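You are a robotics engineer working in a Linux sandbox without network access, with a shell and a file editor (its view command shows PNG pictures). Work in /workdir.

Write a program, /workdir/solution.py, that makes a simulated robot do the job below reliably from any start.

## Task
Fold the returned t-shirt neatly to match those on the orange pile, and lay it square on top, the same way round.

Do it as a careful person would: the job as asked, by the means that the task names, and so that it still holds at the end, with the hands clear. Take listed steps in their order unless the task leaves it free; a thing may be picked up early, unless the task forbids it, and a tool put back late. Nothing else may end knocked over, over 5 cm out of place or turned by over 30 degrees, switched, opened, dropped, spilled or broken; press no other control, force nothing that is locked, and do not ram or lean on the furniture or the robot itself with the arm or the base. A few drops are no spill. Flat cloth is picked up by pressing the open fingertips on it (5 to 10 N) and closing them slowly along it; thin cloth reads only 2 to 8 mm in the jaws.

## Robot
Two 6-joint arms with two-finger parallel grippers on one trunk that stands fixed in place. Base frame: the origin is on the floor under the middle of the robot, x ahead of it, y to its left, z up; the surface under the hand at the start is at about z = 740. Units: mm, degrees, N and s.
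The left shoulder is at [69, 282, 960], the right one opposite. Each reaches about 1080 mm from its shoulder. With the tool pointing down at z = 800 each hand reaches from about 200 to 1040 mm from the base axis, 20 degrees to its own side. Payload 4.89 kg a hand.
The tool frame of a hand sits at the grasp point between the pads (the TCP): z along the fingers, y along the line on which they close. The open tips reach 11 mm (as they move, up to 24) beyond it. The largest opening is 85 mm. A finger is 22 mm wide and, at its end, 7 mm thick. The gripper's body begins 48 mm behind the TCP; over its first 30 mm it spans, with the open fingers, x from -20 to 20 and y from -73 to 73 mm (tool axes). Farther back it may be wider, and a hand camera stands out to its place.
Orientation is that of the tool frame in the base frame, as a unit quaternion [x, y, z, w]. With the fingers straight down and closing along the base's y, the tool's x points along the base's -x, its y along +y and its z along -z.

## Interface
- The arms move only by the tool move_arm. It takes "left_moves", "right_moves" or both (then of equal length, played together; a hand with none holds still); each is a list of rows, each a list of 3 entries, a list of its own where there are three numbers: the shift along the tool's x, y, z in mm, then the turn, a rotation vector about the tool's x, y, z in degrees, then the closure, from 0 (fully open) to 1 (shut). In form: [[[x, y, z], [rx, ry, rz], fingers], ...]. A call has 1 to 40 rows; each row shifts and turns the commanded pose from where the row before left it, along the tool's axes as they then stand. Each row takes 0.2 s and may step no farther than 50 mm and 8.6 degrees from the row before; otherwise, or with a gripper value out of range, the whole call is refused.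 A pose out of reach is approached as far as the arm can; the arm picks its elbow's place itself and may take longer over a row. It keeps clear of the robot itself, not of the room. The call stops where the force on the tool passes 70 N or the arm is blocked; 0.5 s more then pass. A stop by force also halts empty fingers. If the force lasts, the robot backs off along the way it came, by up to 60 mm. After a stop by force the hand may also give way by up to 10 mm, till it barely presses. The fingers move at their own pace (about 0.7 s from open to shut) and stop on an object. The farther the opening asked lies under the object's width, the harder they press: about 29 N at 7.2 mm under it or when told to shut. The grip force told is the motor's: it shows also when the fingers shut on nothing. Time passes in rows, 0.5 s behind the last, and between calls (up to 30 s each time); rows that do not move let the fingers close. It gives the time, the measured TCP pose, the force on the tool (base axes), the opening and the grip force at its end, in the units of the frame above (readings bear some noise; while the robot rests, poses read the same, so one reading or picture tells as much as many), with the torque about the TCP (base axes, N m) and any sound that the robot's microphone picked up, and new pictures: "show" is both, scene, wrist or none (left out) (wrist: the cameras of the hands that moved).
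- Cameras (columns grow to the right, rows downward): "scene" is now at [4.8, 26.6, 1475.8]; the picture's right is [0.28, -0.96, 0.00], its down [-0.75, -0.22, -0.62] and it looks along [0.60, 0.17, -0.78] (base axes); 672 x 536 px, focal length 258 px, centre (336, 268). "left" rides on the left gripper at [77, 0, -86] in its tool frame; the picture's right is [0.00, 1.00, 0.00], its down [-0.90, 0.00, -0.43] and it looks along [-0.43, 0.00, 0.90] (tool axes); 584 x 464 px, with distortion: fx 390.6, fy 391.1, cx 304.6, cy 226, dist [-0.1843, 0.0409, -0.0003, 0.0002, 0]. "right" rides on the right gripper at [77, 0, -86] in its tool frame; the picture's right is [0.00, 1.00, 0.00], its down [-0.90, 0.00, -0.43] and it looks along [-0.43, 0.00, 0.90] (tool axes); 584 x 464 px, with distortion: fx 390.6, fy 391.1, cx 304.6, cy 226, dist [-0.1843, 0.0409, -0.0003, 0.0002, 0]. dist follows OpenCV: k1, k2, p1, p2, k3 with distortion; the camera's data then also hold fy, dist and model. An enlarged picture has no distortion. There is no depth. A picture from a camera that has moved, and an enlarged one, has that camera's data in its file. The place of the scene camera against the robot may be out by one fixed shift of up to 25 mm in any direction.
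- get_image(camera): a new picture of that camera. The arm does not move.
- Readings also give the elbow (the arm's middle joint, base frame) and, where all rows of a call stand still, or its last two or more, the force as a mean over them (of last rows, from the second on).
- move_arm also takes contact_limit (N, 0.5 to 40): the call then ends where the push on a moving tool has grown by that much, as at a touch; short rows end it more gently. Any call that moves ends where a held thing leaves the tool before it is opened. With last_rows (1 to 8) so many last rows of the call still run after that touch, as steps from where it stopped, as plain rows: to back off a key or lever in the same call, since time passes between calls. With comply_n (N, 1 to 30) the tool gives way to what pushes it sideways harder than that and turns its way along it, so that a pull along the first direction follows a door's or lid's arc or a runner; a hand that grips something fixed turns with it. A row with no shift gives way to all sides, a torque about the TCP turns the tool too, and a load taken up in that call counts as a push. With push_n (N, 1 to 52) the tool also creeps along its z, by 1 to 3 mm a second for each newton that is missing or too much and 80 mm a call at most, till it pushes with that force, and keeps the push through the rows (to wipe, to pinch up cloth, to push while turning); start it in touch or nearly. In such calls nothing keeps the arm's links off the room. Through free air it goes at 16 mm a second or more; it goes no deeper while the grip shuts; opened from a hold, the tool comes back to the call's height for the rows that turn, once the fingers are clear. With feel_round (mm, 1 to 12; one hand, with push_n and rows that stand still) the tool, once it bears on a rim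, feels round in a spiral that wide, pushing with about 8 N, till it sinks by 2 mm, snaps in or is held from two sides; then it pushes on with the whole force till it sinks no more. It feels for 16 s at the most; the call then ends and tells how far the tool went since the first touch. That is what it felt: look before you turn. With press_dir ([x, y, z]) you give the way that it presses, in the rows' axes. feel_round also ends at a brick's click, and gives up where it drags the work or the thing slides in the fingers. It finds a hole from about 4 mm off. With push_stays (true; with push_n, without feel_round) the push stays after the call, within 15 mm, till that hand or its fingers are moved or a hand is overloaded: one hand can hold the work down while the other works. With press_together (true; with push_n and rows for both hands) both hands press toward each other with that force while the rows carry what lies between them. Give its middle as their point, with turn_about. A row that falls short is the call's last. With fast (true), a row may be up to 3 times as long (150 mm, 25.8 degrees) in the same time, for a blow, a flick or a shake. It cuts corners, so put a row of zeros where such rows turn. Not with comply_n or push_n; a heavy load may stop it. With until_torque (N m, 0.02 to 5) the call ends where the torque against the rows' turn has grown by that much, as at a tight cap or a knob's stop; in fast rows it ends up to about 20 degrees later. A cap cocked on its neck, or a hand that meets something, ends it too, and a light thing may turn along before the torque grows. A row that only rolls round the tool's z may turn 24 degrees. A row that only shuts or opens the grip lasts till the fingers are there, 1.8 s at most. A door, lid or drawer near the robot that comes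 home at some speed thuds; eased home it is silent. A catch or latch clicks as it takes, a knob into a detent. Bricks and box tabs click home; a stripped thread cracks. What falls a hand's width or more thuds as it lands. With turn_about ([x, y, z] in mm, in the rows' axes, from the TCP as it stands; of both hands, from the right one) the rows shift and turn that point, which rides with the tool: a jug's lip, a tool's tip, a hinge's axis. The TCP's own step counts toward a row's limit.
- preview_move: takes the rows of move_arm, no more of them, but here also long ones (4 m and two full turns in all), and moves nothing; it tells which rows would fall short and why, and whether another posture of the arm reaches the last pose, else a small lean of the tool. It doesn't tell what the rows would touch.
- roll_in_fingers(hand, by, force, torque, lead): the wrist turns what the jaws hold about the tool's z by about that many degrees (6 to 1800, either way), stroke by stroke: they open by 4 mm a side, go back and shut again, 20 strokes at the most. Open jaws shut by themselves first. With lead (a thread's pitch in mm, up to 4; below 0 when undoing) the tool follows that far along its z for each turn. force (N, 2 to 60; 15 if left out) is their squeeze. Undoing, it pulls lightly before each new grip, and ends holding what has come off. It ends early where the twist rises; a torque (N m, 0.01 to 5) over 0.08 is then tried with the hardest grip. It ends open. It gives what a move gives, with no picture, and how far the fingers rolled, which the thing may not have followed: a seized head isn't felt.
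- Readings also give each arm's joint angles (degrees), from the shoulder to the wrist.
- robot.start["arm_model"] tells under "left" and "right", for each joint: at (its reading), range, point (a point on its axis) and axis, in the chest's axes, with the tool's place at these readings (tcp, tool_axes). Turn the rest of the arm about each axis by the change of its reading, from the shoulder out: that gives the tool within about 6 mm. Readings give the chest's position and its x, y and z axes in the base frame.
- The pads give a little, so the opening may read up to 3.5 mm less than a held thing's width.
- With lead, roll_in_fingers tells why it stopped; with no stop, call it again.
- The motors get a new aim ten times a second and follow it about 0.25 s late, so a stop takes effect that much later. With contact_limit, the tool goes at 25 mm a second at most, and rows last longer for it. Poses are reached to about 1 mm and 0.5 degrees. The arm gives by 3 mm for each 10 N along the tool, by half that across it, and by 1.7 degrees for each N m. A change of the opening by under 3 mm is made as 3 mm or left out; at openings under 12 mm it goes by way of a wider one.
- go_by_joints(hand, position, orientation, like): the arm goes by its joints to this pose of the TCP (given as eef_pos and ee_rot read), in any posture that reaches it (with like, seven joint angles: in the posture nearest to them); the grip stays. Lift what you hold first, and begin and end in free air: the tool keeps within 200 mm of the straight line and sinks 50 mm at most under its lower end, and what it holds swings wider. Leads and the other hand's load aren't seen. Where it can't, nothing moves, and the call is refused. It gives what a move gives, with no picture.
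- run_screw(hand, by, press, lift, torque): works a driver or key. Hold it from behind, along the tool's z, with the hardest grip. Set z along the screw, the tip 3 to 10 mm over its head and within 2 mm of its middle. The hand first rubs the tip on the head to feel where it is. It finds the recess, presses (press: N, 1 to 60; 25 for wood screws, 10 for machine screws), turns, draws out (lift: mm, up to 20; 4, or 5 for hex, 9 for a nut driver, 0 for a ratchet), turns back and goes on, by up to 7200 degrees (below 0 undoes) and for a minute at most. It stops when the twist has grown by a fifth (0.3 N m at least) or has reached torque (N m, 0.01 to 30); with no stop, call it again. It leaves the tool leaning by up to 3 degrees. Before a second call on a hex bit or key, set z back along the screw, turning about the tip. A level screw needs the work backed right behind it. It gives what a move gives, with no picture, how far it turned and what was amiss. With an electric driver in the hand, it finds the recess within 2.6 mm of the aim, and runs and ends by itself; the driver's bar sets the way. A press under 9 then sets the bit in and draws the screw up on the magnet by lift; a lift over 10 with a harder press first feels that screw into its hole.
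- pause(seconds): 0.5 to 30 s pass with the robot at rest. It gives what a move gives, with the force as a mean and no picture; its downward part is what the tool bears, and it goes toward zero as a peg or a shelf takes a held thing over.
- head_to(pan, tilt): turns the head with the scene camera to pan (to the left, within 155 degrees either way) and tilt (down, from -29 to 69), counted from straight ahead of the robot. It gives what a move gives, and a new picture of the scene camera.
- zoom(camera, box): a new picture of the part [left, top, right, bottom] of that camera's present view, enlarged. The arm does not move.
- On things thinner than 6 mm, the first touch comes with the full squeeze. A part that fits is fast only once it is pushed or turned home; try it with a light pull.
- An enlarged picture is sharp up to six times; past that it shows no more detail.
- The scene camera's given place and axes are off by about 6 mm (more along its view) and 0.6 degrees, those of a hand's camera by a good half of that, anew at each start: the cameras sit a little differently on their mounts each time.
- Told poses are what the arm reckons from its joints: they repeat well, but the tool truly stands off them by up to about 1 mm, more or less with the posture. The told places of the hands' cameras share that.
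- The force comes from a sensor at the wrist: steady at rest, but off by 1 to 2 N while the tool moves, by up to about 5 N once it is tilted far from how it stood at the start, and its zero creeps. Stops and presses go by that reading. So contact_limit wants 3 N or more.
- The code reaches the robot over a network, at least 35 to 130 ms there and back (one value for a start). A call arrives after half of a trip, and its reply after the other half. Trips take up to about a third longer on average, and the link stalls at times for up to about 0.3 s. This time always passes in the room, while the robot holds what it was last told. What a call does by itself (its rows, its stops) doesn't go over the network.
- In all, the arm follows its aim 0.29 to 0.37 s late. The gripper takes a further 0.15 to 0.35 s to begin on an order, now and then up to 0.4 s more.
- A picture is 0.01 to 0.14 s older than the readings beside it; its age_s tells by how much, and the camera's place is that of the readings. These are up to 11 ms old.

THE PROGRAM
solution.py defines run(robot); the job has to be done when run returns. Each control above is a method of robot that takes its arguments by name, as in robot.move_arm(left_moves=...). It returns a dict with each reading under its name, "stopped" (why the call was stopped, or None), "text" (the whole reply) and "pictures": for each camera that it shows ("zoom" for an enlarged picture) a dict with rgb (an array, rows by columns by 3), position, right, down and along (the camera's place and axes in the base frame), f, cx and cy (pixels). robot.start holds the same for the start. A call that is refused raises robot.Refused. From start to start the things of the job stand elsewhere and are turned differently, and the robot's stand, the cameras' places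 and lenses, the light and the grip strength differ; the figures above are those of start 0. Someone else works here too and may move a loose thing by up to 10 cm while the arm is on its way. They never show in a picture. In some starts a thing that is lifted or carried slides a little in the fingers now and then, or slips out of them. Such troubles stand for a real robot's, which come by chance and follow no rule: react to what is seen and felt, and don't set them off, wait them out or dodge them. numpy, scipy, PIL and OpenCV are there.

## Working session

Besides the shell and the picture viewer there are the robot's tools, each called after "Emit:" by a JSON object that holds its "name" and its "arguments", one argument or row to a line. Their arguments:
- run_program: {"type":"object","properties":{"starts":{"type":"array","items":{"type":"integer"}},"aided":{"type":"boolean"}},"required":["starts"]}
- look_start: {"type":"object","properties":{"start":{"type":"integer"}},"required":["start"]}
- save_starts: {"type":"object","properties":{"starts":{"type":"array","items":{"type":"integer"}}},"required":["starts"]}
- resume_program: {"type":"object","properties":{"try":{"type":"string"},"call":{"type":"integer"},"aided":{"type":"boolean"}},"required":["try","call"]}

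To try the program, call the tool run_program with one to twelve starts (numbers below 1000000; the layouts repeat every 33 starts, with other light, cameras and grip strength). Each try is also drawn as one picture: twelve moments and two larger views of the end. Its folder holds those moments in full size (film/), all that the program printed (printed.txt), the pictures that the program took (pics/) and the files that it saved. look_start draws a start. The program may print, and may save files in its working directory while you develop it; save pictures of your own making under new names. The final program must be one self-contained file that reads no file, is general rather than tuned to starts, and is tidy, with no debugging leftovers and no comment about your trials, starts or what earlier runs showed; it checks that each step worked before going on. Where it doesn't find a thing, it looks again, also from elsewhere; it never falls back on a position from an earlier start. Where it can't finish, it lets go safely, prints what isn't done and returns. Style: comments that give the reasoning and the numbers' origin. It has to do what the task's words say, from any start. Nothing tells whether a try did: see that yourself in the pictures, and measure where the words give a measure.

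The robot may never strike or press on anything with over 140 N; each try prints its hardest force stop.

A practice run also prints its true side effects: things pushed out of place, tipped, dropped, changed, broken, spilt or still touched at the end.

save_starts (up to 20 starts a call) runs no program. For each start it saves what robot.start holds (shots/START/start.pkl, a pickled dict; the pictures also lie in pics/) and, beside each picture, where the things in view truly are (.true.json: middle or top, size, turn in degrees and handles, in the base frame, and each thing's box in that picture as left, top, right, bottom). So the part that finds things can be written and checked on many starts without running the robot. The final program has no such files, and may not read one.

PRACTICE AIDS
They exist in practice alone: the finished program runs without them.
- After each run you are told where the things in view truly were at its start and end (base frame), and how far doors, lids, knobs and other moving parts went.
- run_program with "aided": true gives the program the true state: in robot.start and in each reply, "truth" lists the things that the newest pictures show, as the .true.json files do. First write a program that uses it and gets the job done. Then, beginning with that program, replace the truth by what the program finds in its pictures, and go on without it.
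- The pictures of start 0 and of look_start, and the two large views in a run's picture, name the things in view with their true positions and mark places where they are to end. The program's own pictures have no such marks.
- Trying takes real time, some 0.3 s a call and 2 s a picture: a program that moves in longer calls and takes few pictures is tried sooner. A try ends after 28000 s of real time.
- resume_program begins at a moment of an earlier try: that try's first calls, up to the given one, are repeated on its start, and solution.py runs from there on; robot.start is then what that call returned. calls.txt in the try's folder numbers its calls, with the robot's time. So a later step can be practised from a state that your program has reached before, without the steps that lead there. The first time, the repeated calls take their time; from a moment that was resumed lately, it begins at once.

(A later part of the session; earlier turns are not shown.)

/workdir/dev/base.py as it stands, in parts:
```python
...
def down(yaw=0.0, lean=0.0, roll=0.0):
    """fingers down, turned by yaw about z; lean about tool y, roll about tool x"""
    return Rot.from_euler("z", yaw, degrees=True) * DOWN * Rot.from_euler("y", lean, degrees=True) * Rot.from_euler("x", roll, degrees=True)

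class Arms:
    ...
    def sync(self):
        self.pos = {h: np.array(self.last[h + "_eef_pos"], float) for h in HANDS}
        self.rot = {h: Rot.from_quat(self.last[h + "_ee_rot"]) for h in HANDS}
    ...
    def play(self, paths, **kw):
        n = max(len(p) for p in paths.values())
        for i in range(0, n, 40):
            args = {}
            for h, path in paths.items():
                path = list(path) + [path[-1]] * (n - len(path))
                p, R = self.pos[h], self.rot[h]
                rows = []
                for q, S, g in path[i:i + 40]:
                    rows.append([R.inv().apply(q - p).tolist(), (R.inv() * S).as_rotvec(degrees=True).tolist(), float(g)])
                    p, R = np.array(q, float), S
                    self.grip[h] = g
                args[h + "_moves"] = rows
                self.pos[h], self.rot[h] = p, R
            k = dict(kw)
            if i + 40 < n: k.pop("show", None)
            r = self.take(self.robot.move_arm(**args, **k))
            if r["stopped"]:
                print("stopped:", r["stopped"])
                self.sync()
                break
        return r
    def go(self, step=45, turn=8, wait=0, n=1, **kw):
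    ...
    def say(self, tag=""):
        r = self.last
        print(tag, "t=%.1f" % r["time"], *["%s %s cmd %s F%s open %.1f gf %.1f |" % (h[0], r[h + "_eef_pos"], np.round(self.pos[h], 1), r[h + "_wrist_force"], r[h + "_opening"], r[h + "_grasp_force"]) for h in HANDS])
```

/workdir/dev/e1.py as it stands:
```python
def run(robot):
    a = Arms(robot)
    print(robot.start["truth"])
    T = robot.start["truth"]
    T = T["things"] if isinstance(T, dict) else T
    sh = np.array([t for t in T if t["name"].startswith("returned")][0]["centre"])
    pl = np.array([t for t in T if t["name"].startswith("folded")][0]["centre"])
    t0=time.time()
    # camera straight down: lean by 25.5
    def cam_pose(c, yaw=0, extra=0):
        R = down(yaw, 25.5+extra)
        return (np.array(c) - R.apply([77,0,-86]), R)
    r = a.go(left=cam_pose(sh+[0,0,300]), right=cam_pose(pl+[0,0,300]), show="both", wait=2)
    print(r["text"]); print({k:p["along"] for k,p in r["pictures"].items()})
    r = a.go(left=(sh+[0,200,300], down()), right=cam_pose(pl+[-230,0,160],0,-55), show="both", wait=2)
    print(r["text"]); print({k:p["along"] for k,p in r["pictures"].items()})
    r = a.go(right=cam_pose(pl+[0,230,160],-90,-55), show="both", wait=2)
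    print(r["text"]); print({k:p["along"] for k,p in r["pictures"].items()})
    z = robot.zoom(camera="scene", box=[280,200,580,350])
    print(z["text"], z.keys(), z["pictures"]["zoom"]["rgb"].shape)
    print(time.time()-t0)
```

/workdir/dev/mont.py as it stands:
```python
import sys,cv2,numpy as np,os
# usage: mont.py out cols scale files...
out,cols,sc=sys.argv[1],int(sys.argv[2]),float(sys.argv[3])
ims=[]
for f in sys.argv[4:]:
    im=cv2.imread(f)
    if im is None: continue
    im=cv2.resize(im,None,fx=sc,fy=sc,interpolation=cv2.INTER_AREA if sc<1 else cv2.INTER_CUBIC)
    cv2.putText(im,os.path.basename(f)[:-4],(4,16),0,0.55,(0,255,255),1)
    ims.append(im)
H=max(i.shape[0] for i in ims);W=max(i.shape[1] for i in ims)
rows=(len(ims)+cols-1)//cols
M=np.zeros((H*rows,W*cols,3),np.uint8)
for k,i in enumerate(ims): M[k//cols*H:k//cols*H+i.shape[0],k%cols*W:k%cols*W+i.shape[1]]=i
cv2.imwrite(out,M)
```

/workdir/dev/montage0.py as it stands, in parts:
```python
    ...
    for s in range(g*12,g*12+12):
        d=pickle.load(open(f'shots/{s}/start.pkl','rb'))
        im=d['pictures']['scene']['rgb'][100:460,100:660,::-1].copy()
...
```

View /workdir/out/a.png

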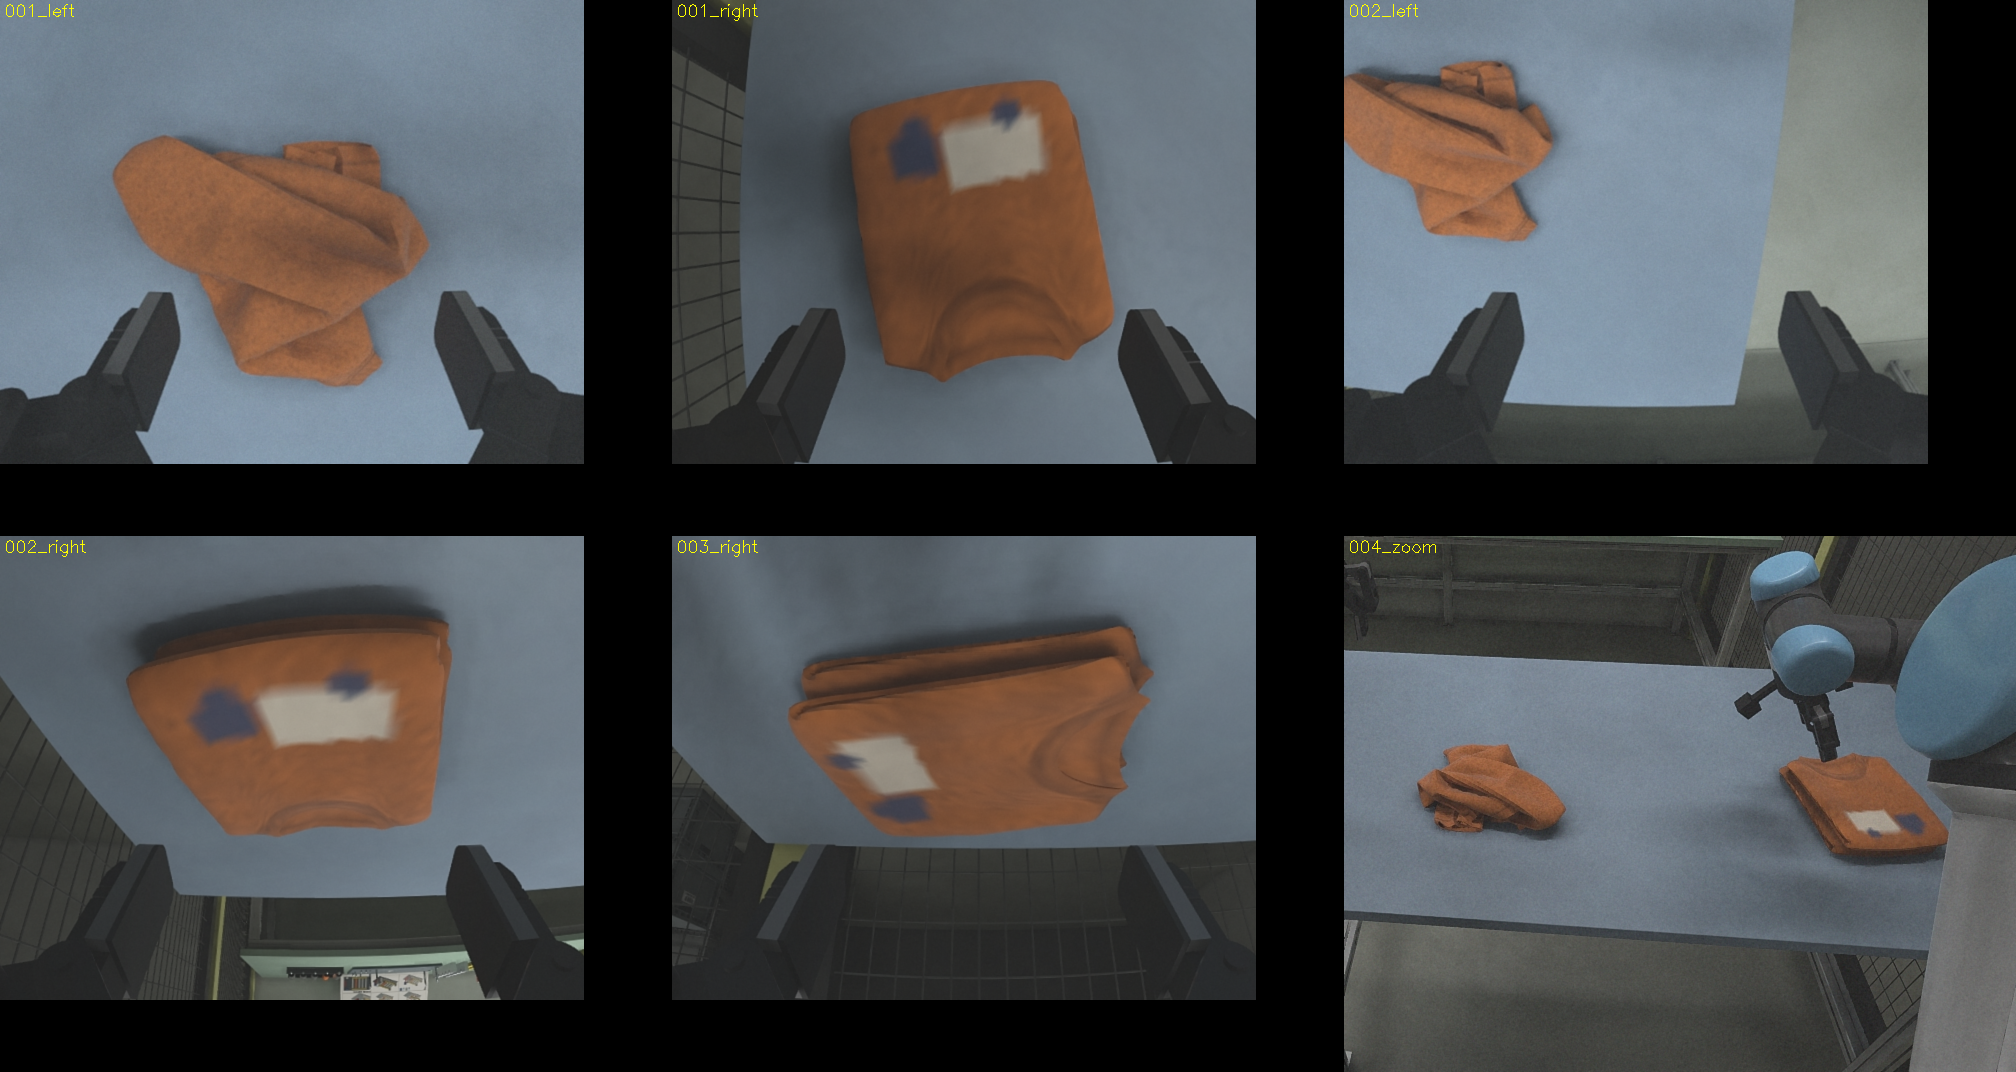

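```bash
cd /workdir && python3 - <<'E'
import re
s=open('dev/base.py').read()
s=s.replace('''            if r["stopped"]:
                print("stopped:", r["stopped"])
                self.sync()
                break''','''            if "out of reach" in r["text"]:
                print([l for l in r["text"].splitlines() if "out of reach" in l])
                self.sync()
            if r["stopped"]:
                print("stopped:", r["stopped"])
                self.sync()
                break''')
open('dev/base.py','w').write(s)
E
cat > dev/e2.py <<'E'
def thing(T, name):
    return [t for t in T if t["name"].startswith(name)][0]
def run(robot):
    a = Arms(robot)
    sh = thing(a.truth, "returned")
    t0=time.time()
    nk = np.array(sh["neck"]); c=np.array(sh["centre"])
    p = nk + (c-nk)/np.linalg.norm(c-nk)*15
    print(sh)
    a.go(left=([p[0],p[1],800], down(), 0.4), right=([550,-300,1000],down()), show="wrist"); a.say("above"); print(time.time()-t0)
    r=a.go(left=([p[0],p[1],745],), step=10, contact_limit=5); a.say("touch"); print(r["text"]); print(time.time()-t0)
    r=a.go(left=(None,None,1.0), n=10, wait=2, push_n=7, show="wrist"); a.say("pinch"); print(r["text"]); print(time.time()-t0)
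    a.sync()
    r=a.go(left=([p[0]-30,p[1],900],), step=25, show="both"); a.say("lift"); print(a.truth); print(time.time()-t0)
    r=a.go(left=([550,50,1290],), step=40, wait=5, show="both"); a.say("lift"); print(a.truth); print(time.time()-t0)
    robot.head_to(pan=0,tilt=40)
E
cat dev/base.py dev/e2.py > solution.py
```

```text
(no output)
```

Emit:
{"name": "run_program", "arguments": {
  "starts": [0],
  "aided": true
}}

```text
start 0: the program ran to its end; ended at 21 s after 6 calls; force stops 0; side effects: return tee is still touched; picture: runs/005_start0/film.png
truly, at the start (base frame, mm): returned t-shirt middle [566.0, 115.0, 762.0], its own corners (two of the hem, then the upper outer ends) [[526.0, 138.0, 741.0], [559.0, 101.0, 762.0], [488.0, 187.0, 743.0], [530.0, 43.0, 741.0]], the middle of its top edge [672.0, 186.0, 744.0], 24% lying open
truly, at the end (base frame, mm): returned t-shirt middle [552.0, 44.0, 1070.0], its own corners (two of the hem, then the upper outer ends) [[566.0, 33.0, 843.0], [507.0, -7.0, 873.0], [495.0, 41.0, 1091.0], [563.0, 104.0, 1037.0]], the middle of its top edge [571.0, 47.0, 1271.0], 10% lying open; folded orange t-shirt middle [703.0, -441.0, 771.0], turned -58.0 degrees; folded orange t-shirt middle [709.0, -436.0, 750.0], turned -61.0 degrees
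002]
left_wrist_force: [0.8, 0.7, 7.2]
left_mean force: [0.76, -0.02, 7.34]
left_torque: [-0.01, 0.0, 0.02]
left_opening: 5.9
left_grasp_force: 7.3
left_joint angles: [9.9, 38.1, 0.0, 98.4, 136.8, 89.9, 9.9]
left_elbow: [316.9, 368.0, 1294.1]
right_eef_pos: [549.2, -300.3, 999.7]
right_ee_rot: [0.0, 1.0, 0.001, 0.001]
right_wrist_force: [-0.4, -0.4, 0.3]
right_mean force: [-0.24, -0.33, 0.22]
right_torque: [0.05, -0.05, -0.01]
right_opening: 85.0
right_grasp_force: 0.0
right_joint angles: [-1.7, 2.7, 0.0, 108.7, 111.4, 89.9, -1.7]
right_elbow: [79.9, -414.1, 1385.0]
left joints allow a turn about the tool's z of: [180.0, -160.0]
chest position: [-0.1, -0.1, 959.9]
chest axes: [[1.0, 0.0, 0.0001], [0.0, 1.0, 0.0], [-0.0001, 0.0, 1.0]]
head pan, tilt: [16.3, 51.6]
55.01608180999756
lift t=15.3 l [629.2, 177.8, 897.8] cmd [629.7 177.7 900. ] F[0.4, 0.0, -1.1] open 3.5 gf 29.2 | r [549.3, -300.2, 999.6] cmd [ 549.2 -300.3  999.7] F[-0.2, -0.5, 0.4] open 85.0 gf 0.1 |
[{'name': 'returned t-shirt', 'centre': [571.0, 129.0, 785.0], 'corners': [[512.0, 31.0, 765.0], [551.0, -2.0, 749.0], [656.0, 177.0, 873.0], [541.0, 245.0, 782.0]], 'top_z': 894.0, 'own_corners': [[549.0, 150.0, 742.0], [572.0, 115.0, 775.0], [511.0, 200.0, 742.0], [555.0, 59.0, 741.0]], 'lies_open': 0.19, 'neck': [649.0, 178.0, 881.0]}, {'name': 'folded orange t-shirt', 'centre': [703.0, -441.0, 771.0], 'size': [189.0, 229.0, 21.0], 'yaw': -58.0, 'tilt': 0, 'foot_top_z': [761.0, 782.0]}, {'name': 'folded orange t-shirt', 'centre': [709.0, -436.0, 750.0], 'size': [189.0, 229.0, 21.0], 'yaw': -61.0, 'tilt': 0, 'foot_top_z': [738.0, 762.0]}]
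67.76835489273071
lift t=19.3 l [551.3, 47.4, 1287.4] cmd [ 550.   50. 1290.] F[0.2, 0.1, -1.0] open 3.5 gf 28.9 | r [549.3, -300.3, 999.6] cmd [ 549.2 -300.3  999.7] F[-0.4, -0.3, 0.5] open 85.0 gf 0.1 |
[{'name': 'returned t-shirt', 'centre': [550.0, 44.0, 1070.0], 'corners': [[483.0, 81.0, 1075.0], [513.0, -17.0, 878.0], [603.0, 2.0, 895.0], [553.0, 113.0, 1026.0]], 'top_z': 1284.0, 'own_corners': [[560.0, 35.0, 843.0], [506.0, -8.0, 874.0], [494.0, 40.0, 1092.0], [560.0, 104.0, 1037.0]], 'lies_open': 0.1, 'neck': [571.0, 47.0, 1271.0]}, {'name': 'folded orange t-shirt', 'centre': [703.0, -441.0, 771.0], 'size': [189.0, 229.0, 21.0], 'yaw': -58.0, 'tilt': 0, 'foot_top_z': [761.0, 782.0]}, {'name': 'folded orange t-shirt', 'centre': [709.0, -436.0, 750.0], 'size': [189.0, 229.0, 21.0], 'yaw': -61.0, 'tilt': 0, 'foot_top_z': [738.0, 762.0]}]
86.94038581848145
```

```bash
cd /workdir; R=$(ls -d runs/* | tail -1); cat $R/printed.txt | grep -v -e joint -e chest -e elbow -e right_; python3 dev/mont.py out/a.png 3 0.9 $(ls $R/pics/*.png | grep -v 000_ | grep -v right)
```

```text
{'name': 'returned t-shirt', 'centre': [566.0, 115.0, 762.0], 'corners': [[478.0, 173.0, 746.0], [534.0, -18.0, 773.0], [688.0, 169.0, 747.0], [555.0, 236.0, 764.0]], 'top_z': 803.0, 'own_corners': [[526.0, 138.0, 741.0], [559.0, 101.0, 762.0], [488.0, 187.0, 743.0], [530.0, 43.0, 741.0]], 'lies_open': 0.24, 'neck': [672.0, 186.0, 744.0]}
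above t=2.5 l [659.1, 178.0, 800.4] cmd [659.7 177.7 800. ] F[0.1, -0.5, 0.0] open 50.7 gf 0.0 | r [549.3, -300.2, 999.6] cmd [ 550. -300. 1000.] F[0.0, -0.4, 0.1] open 85.0 gf 0.1 |
2.3434345722198486
stopped: stopped in row 5 (left hand): the force on the tool changed by as much as was asked; the commanded pose now lies on the row's line, as far along as the tool got
touch t=5.0 l [659.2, 178.1, 765.9] cmd [659.2 178.1 765.9] F[-0.1, 0.6, 3.5] open 50.7 gf 0.4 | r [549.3, -300.3, 999.6] cmd [ 549.3 -300.3  999.6] F[-0.1, -0.3, 0.1] open 85.0 gf 0.1 |
time: 5.0
left_eef_pos: [659.2, 178.1, 765.9]
left_ee_rot: [0.0, 1.0, -0.002, 0.001]
left_wrist_force: [-0.1, 0.6, 3.5]
left_torque: [-0.06, 0.02, 0.02]
left_opening: 50.7
left_grasp_force: 0.4
head pan, tilt: [16.3, 51.6]
stopped in row 5 (left hand): the force on the tool changed by as much as was asked; the commanded pose now lies on the row's line, as far along as the tool got
10.387822151184082
pinch t=13.4 l [659.9, 178.1, 768.2] cmd [659.2 178.1 765.9] F[0.8, 0.7, 7.2] open 5.9 gf 7.3 | r [549.2, -300.3, 999.7] cmd [ 549.3 -300.3  999.6] F[-0.4, -0.4, 0.3] open 85.0 gf 0.0 |
time: 13.4
left_eef_pos: [659.9, 178.1, 768.2]
left_ee_rot: [0.0, 1.0, -0.002, 0.002]
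left_wrist_force: [0.8, 0.7, 7.2]
left_mean force: [0.76, -0.02, 7.34]
left_torque: [-0.01, 0.0, 0.02]
left_opening: 5.9
left_grasp_force: 7.3
head pan, tilt: [16.3, 51.6]
55.01608180999756
lift t=15.3 l [629.2, 177.8, 897.8] cmd [629.7 177.7 900. ] F[0.4, 0.0, -1.1] open 3.5 gf 29.2 | r [549.3, -300.2, 999.6] cmd [ 549.2 -300.3  999.7] F[-0.2, -0.5, 0.4] open 85.0 gf 0.1 |
[{'name': 'returned t-shirt', 'centre': [571.0, 129.0, 785.0], 'corners': [[512.0, 31.0, 765.0], [551.0, -2.0, 749.0], [656.0, 177.0, 873.0], [541.0, 245.0, 782.0]], 'top_z': 894.0, 'own_corners': [[549.0, 150.0, 742.0], [572.0, 115.0, 775.0], [511.0, 200.0, 742.0], [555.0, 59.0, 741.0]], 'lies_open': 0.19, 'neck': [649.0, 178.0, 881.0]}, {'name': 'folded orange t-shirt', 'centre': [703.0, -441.0, 771.0], 'size': [189.0, 229.0, 21.0], 'yaw': -58.0, 'tilt': 0, 'foot_top_z': [761.0, 782.0]}, {'name': 'folded orange t-shirt', 'centre': [709.0, -436.0, 750.0], 'size': [189.0, 229.0, 21.0], 'yaw': -61.0, 'tilt': 0, 'foot_top_z': [738.0, 762.0]}]
67.76835489273071
lift t=19.3 l [551.3, 47.4, 1287.4] cmd [ 550.   50. 1290.] F[0.2, 0.1, -1.0] open 3.5 gf 28.9 | r [549.3, -300.3, 999.6] cmd [ 549.2 -300.3  999.7] F[-0.4, -0.3, 0.5] open 85.0 gf 0.1 |
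[{'name': 'returned t-shirt', 'centre': [550.0, 44.0, 1070.0], 'corners': [[483.0, 81.0, 1075.0], [513.0, -17.0, 878.0], [603.0, 2.0, 895.0], [553.0, 113.0, 1026.0]], 'top_z': 1284.0, 'own_corners': [[560.0, 35.0, 843.0], [506.0, -8.0, 874.0], [494.0, 40.0, 1092.0], [560.0, 104.0, 1037.0]], 'lies_open': 0.1, 'neck': [571.0, 47.0, 1271.0]}, {'name': 'folded orange t-shirt', 'centre': [703.0, -441.0, 771.0], 'size': [189.0, 229.0, 21.0], 'yaw': -58.0, 'tilt': 0, 'foot_top_z': [761.0, 782.0]}, {'name': 'folded orange t-shirt', 'centre': [709.0, -436.0, 750.0], 'size': [189.0, 229.0, 21.0], 'yaw': -61.0, 'tilt': 0, 'foot_top_z': [738.0, 762.0]}]
86.94038581848145
```

View /workdir/out/a.png

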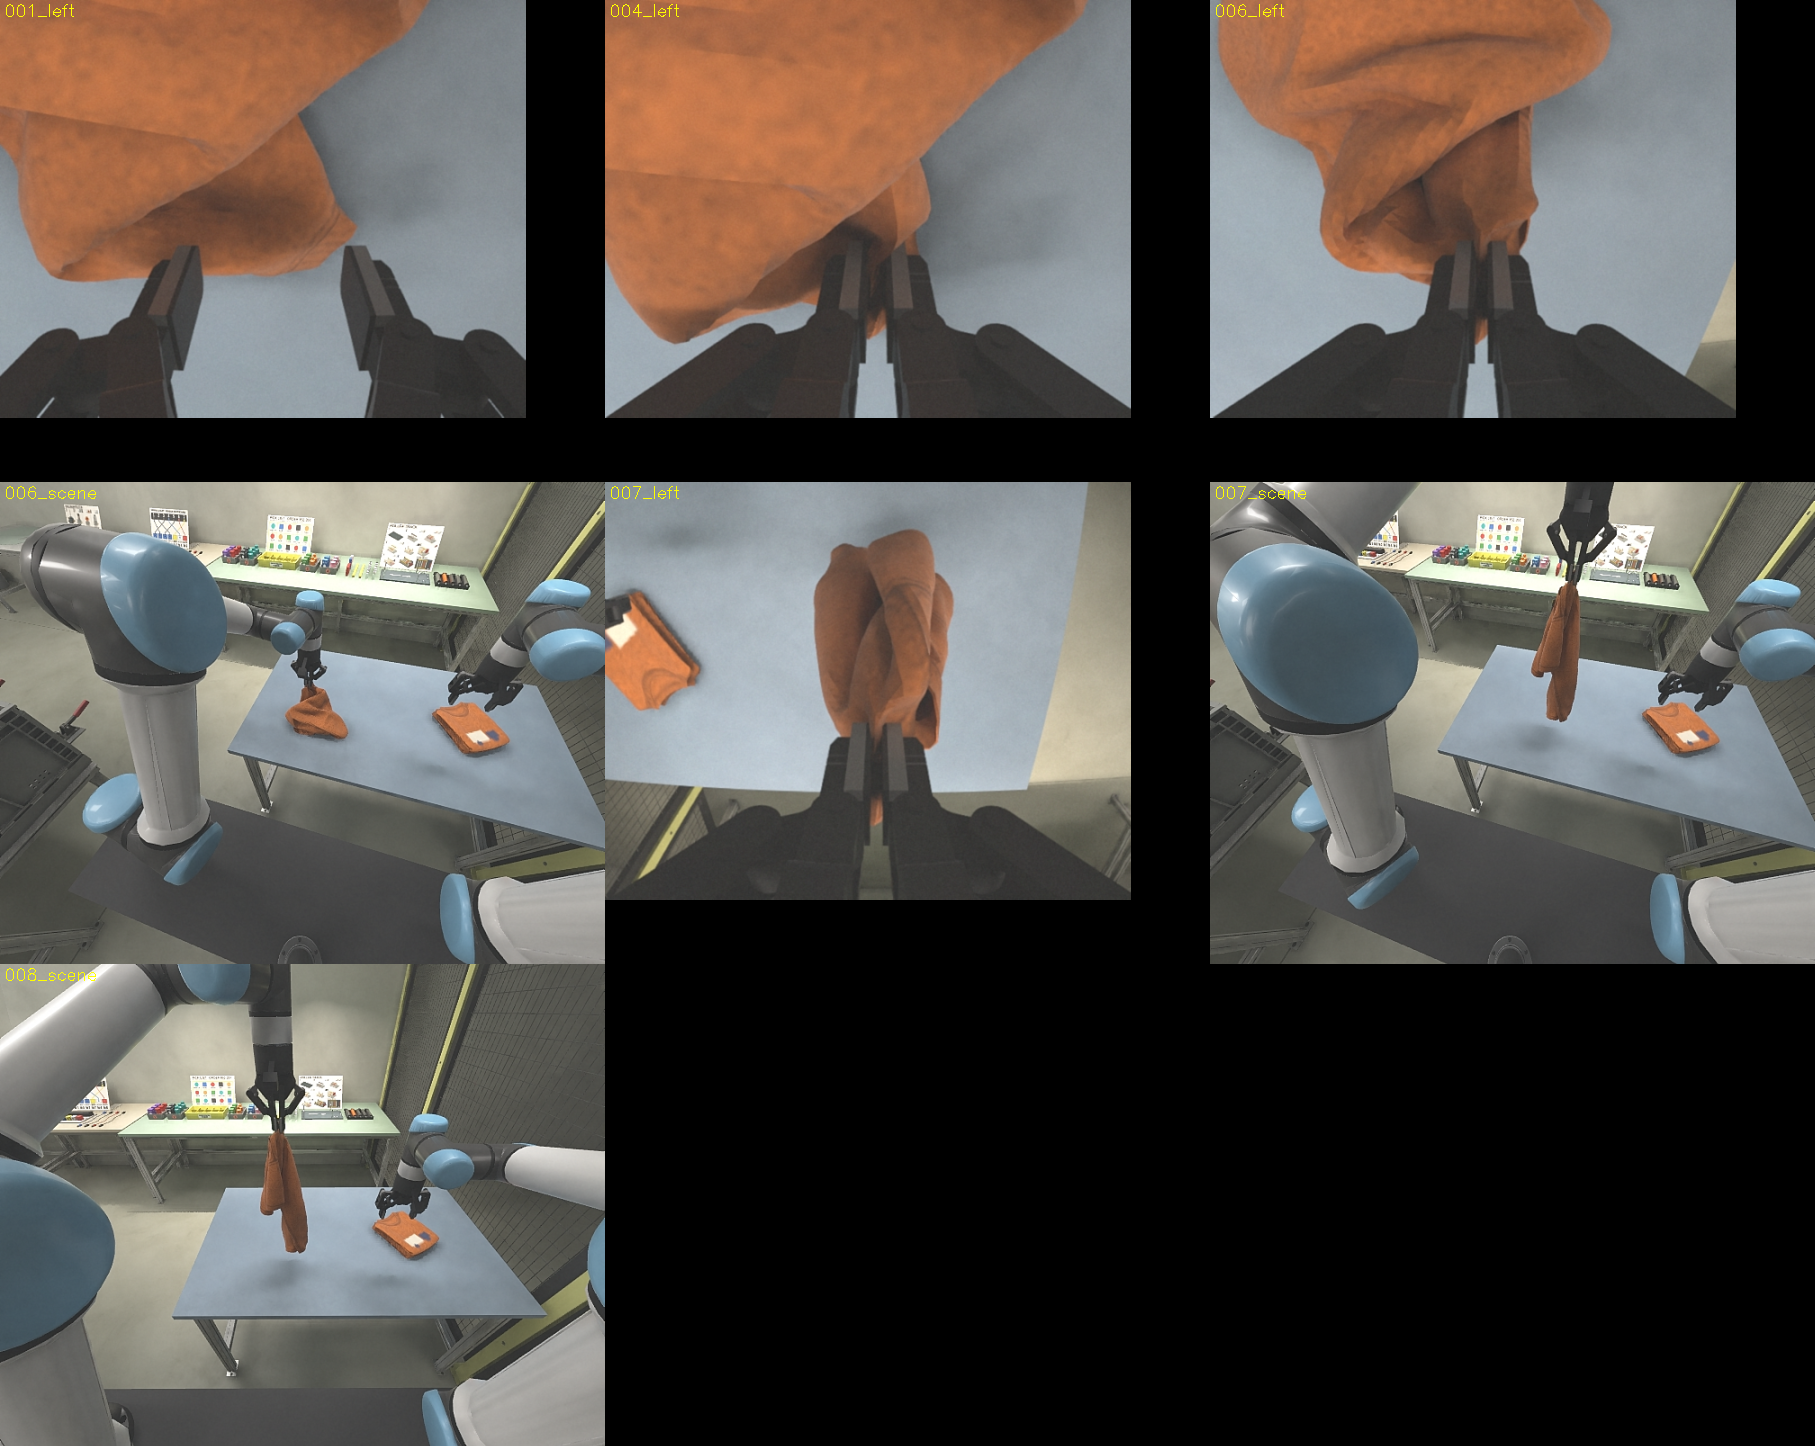

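```bash
cd /workdir && cat > dev/layouts.py <<'E'
import pickle,cv2,numpy as np,json
def project(p,P):
    d=P-p['position']; z=d@p['along']; x=d@p['right']/z; y=d@p['down']/z
    if 'dist' in p and p['dist'] is not None:
        k=p['dist']; r2=np.minimum(x*x+y*y,2.0); s=1+k[0]*r2+k[1]*r2*r2
        x,y=x*s,y*s
    u=p['cx']+p['f']*x; v=p['cy']+p.get('fy',p['f'])*y
    u[z<1]=-1
    return u,v
ims=[]
for s in range(33):
    d=pickle.load(open(f'shots/{s}/start.pkl','rb'))
    res=5
    X,Y=np.meshgrid(np.arange(1400,100,-res),np.arange(1000,-1200,-res),indexing='ij')
    P=np.stack([X,Y,np.full(X.shape,740)],-1).astype(float)
    p=d['pictures']['scene']
    u,v=project(p,P)
    im=cv2.remap(p['rgb'][...,::-1],u.astype('f4'),v.astype('f4'),cv2.INTER_LINEAR)
    for y,c in ((420,(0,255,0)),(-420,(0,0,255))):
        cv2.circle(im,((1000-y)//res,(1400-60)//res),925//res,c,1)
    cv2.putText(im,str(s),(5,25),0,0.8,(0,255,255),2)
    ims.append(im)
while len(ims)%4: ims.append(ims[0]*0)
M=np.vstack([np.hstack(ims[i:i+4]) for i in range(0,len(ims),4)])
cv2.imwrite('out/a.png',M)
E
python3 dev/layouts.py
```

```text
(no output)
```

View /workdir/out/a.png

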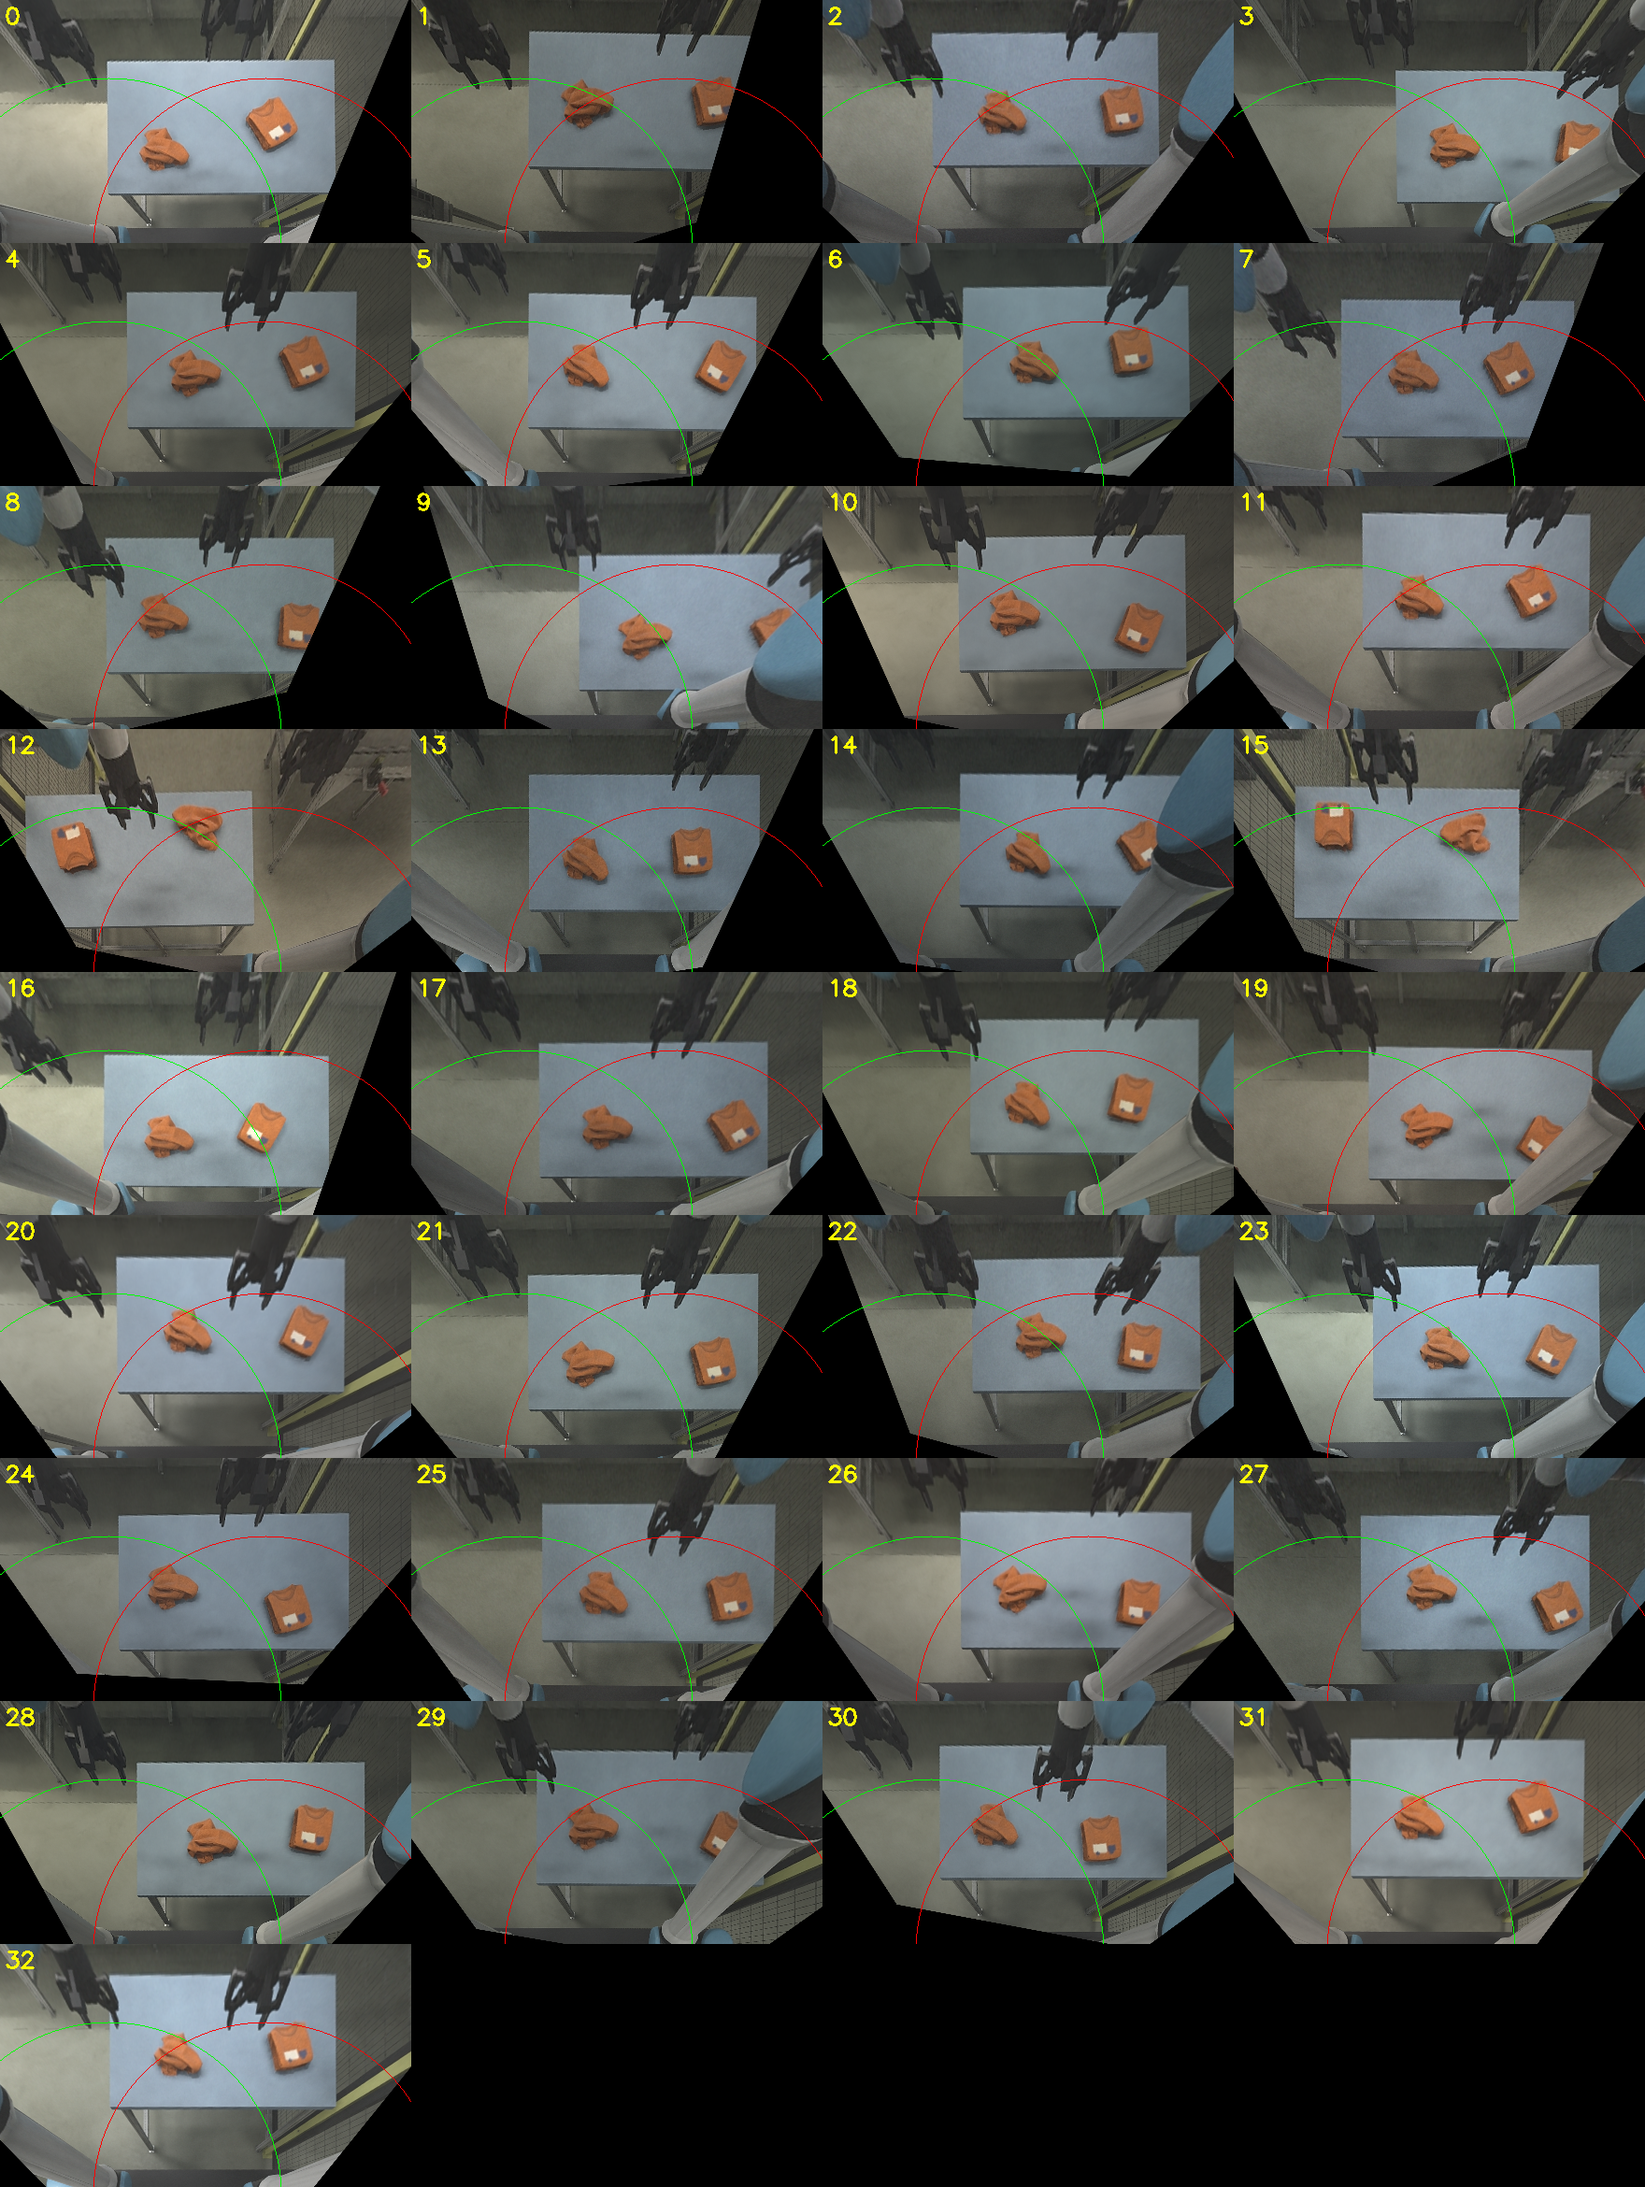

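```bash
cd /workdir && cat >> dev/base.py <<'E'

def thing(T, name):
    return [t for t in T if t["name"].startswith(name)][0]
TZ = 740.0
def tip(w):
    return -33 + np.sqrt(57**2 - (w / 2 - 5)**2)
def pinch(a, spots, w=45, force=5, above=25, show=None, rows=5):
    """spots: hand -> (xy, rot)"""
    g = 1 - w / 85
    def at(xy, R, h, w):
        return np.array([xy[0], xy[1], TZ + h]) - R.apply([0, 0, tip(w)])
    a.go(**{h: (at(xy, R, above + 50, w), R, g) for h, (xy, R) in spots.items()}, **({"show": show} if show else {}))
    a.go(**{h: (at(xy, R, above, w), R, g) for h, (xy, R) in spots.items()})
    for h, (xy, R) in spots.items():
        a.go(**{h: (at(xy, R, -4, w), R, g)}, step=5, contact_limit=force)
        a.say("touch " + h)
    paths = {}
    for h, (xy, R) in spots.items():
        p0 = a.pos[h] + [0, 0, -1.0]
        ws = list(np.linspace(w, 0, rows + 1)[1:]) + [0] * 3
        lag = [w, w] + ws
        paths[h] = [(p0 - R.apply([0, 0, tip(l) - tip(w)]), R, 1 - v / 85) for v, l in zip(ws, lag)]
    a.play(paths)
    a.say("pinched")
def shirt(a):
    t = thing(a.truth, "returned")
    print("TRUTH", {k: t[k] for k in ("own_corners", "neck", "lies_open", "top_z")})
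    return t
E
cat > dev/e3.py <<'E'
def run(robot):
    a = Arms(robot); a.grip["left"]=1.0
    a.go(left=([530,-20,1200],))
    a.go(left=([530,240,980],), step=35, show="scene")
    t = shirt(a)
    h = min(t["own_corners"][:2], key=lambda p:p[1])
    pinch(a, {"right": (np.array(h[:2])+[0,12], down(90))}, show="wrist")
    a.go(left=(None,None,0.4), right=(a.pos["right"]+[0,0,100],), wait=2)
    a.say("released")
    a.go(left=([450,450,1050],), right=([520,-30,1380],down(45)), wait=4, show="both")
    a.say("hang"); t=shirt(a)
    a.go(right=([540,100,1310],down(45)))
    a.go(right=([540,-200,1050],down(45)), step=35, show="scene")
    t=shirt(a)
    a.go(left=([540,150,950],down(0,15)), show="both")
E
cat dev/base.py dev/e3.py > solution.py; cat runs/005_start0/calls.txt
```

```text
1 2.5 s move_arm
2 5.0 s move_arm
3 13.4 s move_arm
4 15.3 s move_arm
5 19.3 s move_arm
6 20.6 s head_to
```

Emit:
{"name": "resume_program", "arguments": {
  "try": "runs/005_start0",
  "call": 6,
  "aided": true
}}

```text
start 0: the program ran to its end; ended at 47 s after 11 calls; force stops 0; side effects: return tee is still touched; picture: runs/006_start0/film.png
truly, at the start (base frame, mm): returned t-shirt middle [566.0, 115.0, 762.0], its own corners (two of the hem, then the upper outer ends) [[526.0, 138.0, 741.0], [559.0, 101.0, 762.0], [488.0, 187.0, 743.0], [530.0, 43.0, 741.0]], the middle of its top edge [672.0, 186.0, 744.0], 24% lying open
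truly, at the end (base frame, mm): returned t-shirt middle [555.0, -138.0, 802.0], its own corners (two of the hem, then the upper outer ends) [[512.0, -200.0, 764.0], [531.0, -207.0, 1028.0], [633.0, -124.0, 747.0], [529.0, 12.0, 741.0]], the middle of its top edge [553.0, -200.0, 744.0], 20% lying open; folded orange t-shirt middle [703.0, -441.0, 771.0], turned -58.0 degrees; folded orange t-shirt middle [709.0, -436.0, 750.0], turned -61.0 degrees
TRUTH {'own_corners': [[554.0, -12.0, 752.0], [480.0, -35.0, 750.0], [466.0, 251.0, 782.0], [543.0, 230.0, 741.0]], 'neck': [549.0, 239.0, 965.0], 'lies_open': 0.24, 'top_z': 978.0}
stopped: stopped in row 6 (right hand): the force on the tool changed by as much as was asked; the commanded pose now lies on the row's line, as far along as the tool got
touch right t=31.2 l [529.2, 239.6, 981.0] cmd [529.2 239.6 981. ] F[0.2, -0.2, -0.4] open 3.5 gf 28.5 | r [480.1, -21.9, 766.6] cmd [480.1 -21.9 766.6] F[-0.9, -0.7, 3.3] open 44.9 gf 0.4 |
pinched t=34.6 l [529.2, 239.6, 981.0] cmd [529.2 239.6 981. ] F[0.2, -0.2, -0.4] open 3.5 gf 28.3 | r [480.5, -22.6, 768.9] cmd [480.1 -21.9 768.1] F[0.3, -1.1, 3.5] open 2.3 gf 25.7 |
released t=36.3 l [529.2, 239.6, 980.9] cmd [529.2 239.6 981. ] F[0.3, -0.3, 0.0] open 51.1 gf 0.0 | r [479.8, -22.7, 867.7] cmd [480.1 -21.9 868.1] F[-0.2, -0.6, -0.3] open 2.3 gf 25.4 |
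['right hand out of reach, approached as far as the arm can: row 12 (row 12: joint 3 at its end (1 is at the shoulder); short by 8.0 mm and 1.0 degrees)']
hang t=39.6 l [449.5, 449.8, 1050.2] cmd [ 449.5  449.8 1050.2] F[0.7, -0.2, -0.2] open 51.1 gf 0.0 | r [519.2, -29.1, 1372.8] cmd [ 519.2  -29.1 1372.8] F[-0.3, -0.6, 0.4] open 2.3 gf 25.8 |
TRUTH {'own_corners': [[506.0, -58.0, 1045.0], [511.0, -37.0, 1350.0], [554.0, 74.0, 1041.0], [529.0, 55.0, 860.0]], 'neck': [564.0, -122.0, 935.0], 'lies_open': 0.14, 'top_z': 1360.0}
['right hand out of reach, approached as far as the arm can: row 2 (row 2: joint 3 at its end (1 is at the shoulder); short by 37.0 mm and 0.0 degrees)']
TRUTH {'own_corners': [[512.0, -200.0, 764.0], [531.0, -207.0, 1027.0], [633.0, -124.0, 747.0], [529.0, 12.0, 741.0]], 'neck': [553.0, -200.0, 744.0], 'lies_open': 0.2, 'top_z': 1037.0}
```

```bash
cd /workdir; R=$(ls -d runs/* | tail -1); echo $R; cat $R/calls.txt; ls $R/pics/*.png
```

```text
runs/006_start0
1 2.5 s move_arm
2 5.0 s move_arm
3 13.4 s move_arm
4 15.3 s move_arm
5 19.3 s move_arm
6 20.6 s head_to
7 22.0 s move_arm
8 24.7 s move_arm
9 28.1 s move_arm
10 29.2 s move_arm
11 31.2 s move_arm
12 34.6 s move_arm
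13 36.3 s move_arm
14 39.6 s move_arm
15 40.8 s move_arm
16 43.8 s move_arm
17 47.0 s move_arm
runs/006_start0/pics/010_scene.png
runs/006_start0/pics/012_scene.png
runs/006_start0/pics/013_right.png
runs/006_start0/pics/020_left.png
runs/006_start0/pics/020_right.png
runs/006_start0/pics/020_scene.png
runs/006_start0/pics/022_scene.png
runs/006_start0/pics/023_left.png
runs/006_start0/pics/023_scene.png
```

```bash
cd /workdir; R=$(ls -d runs/* | tail -1); python3 dev/mont.py out/a.png 3 0.9 $(ls $R/pics/*.png | tail -8)
```

```text
(no output)
```

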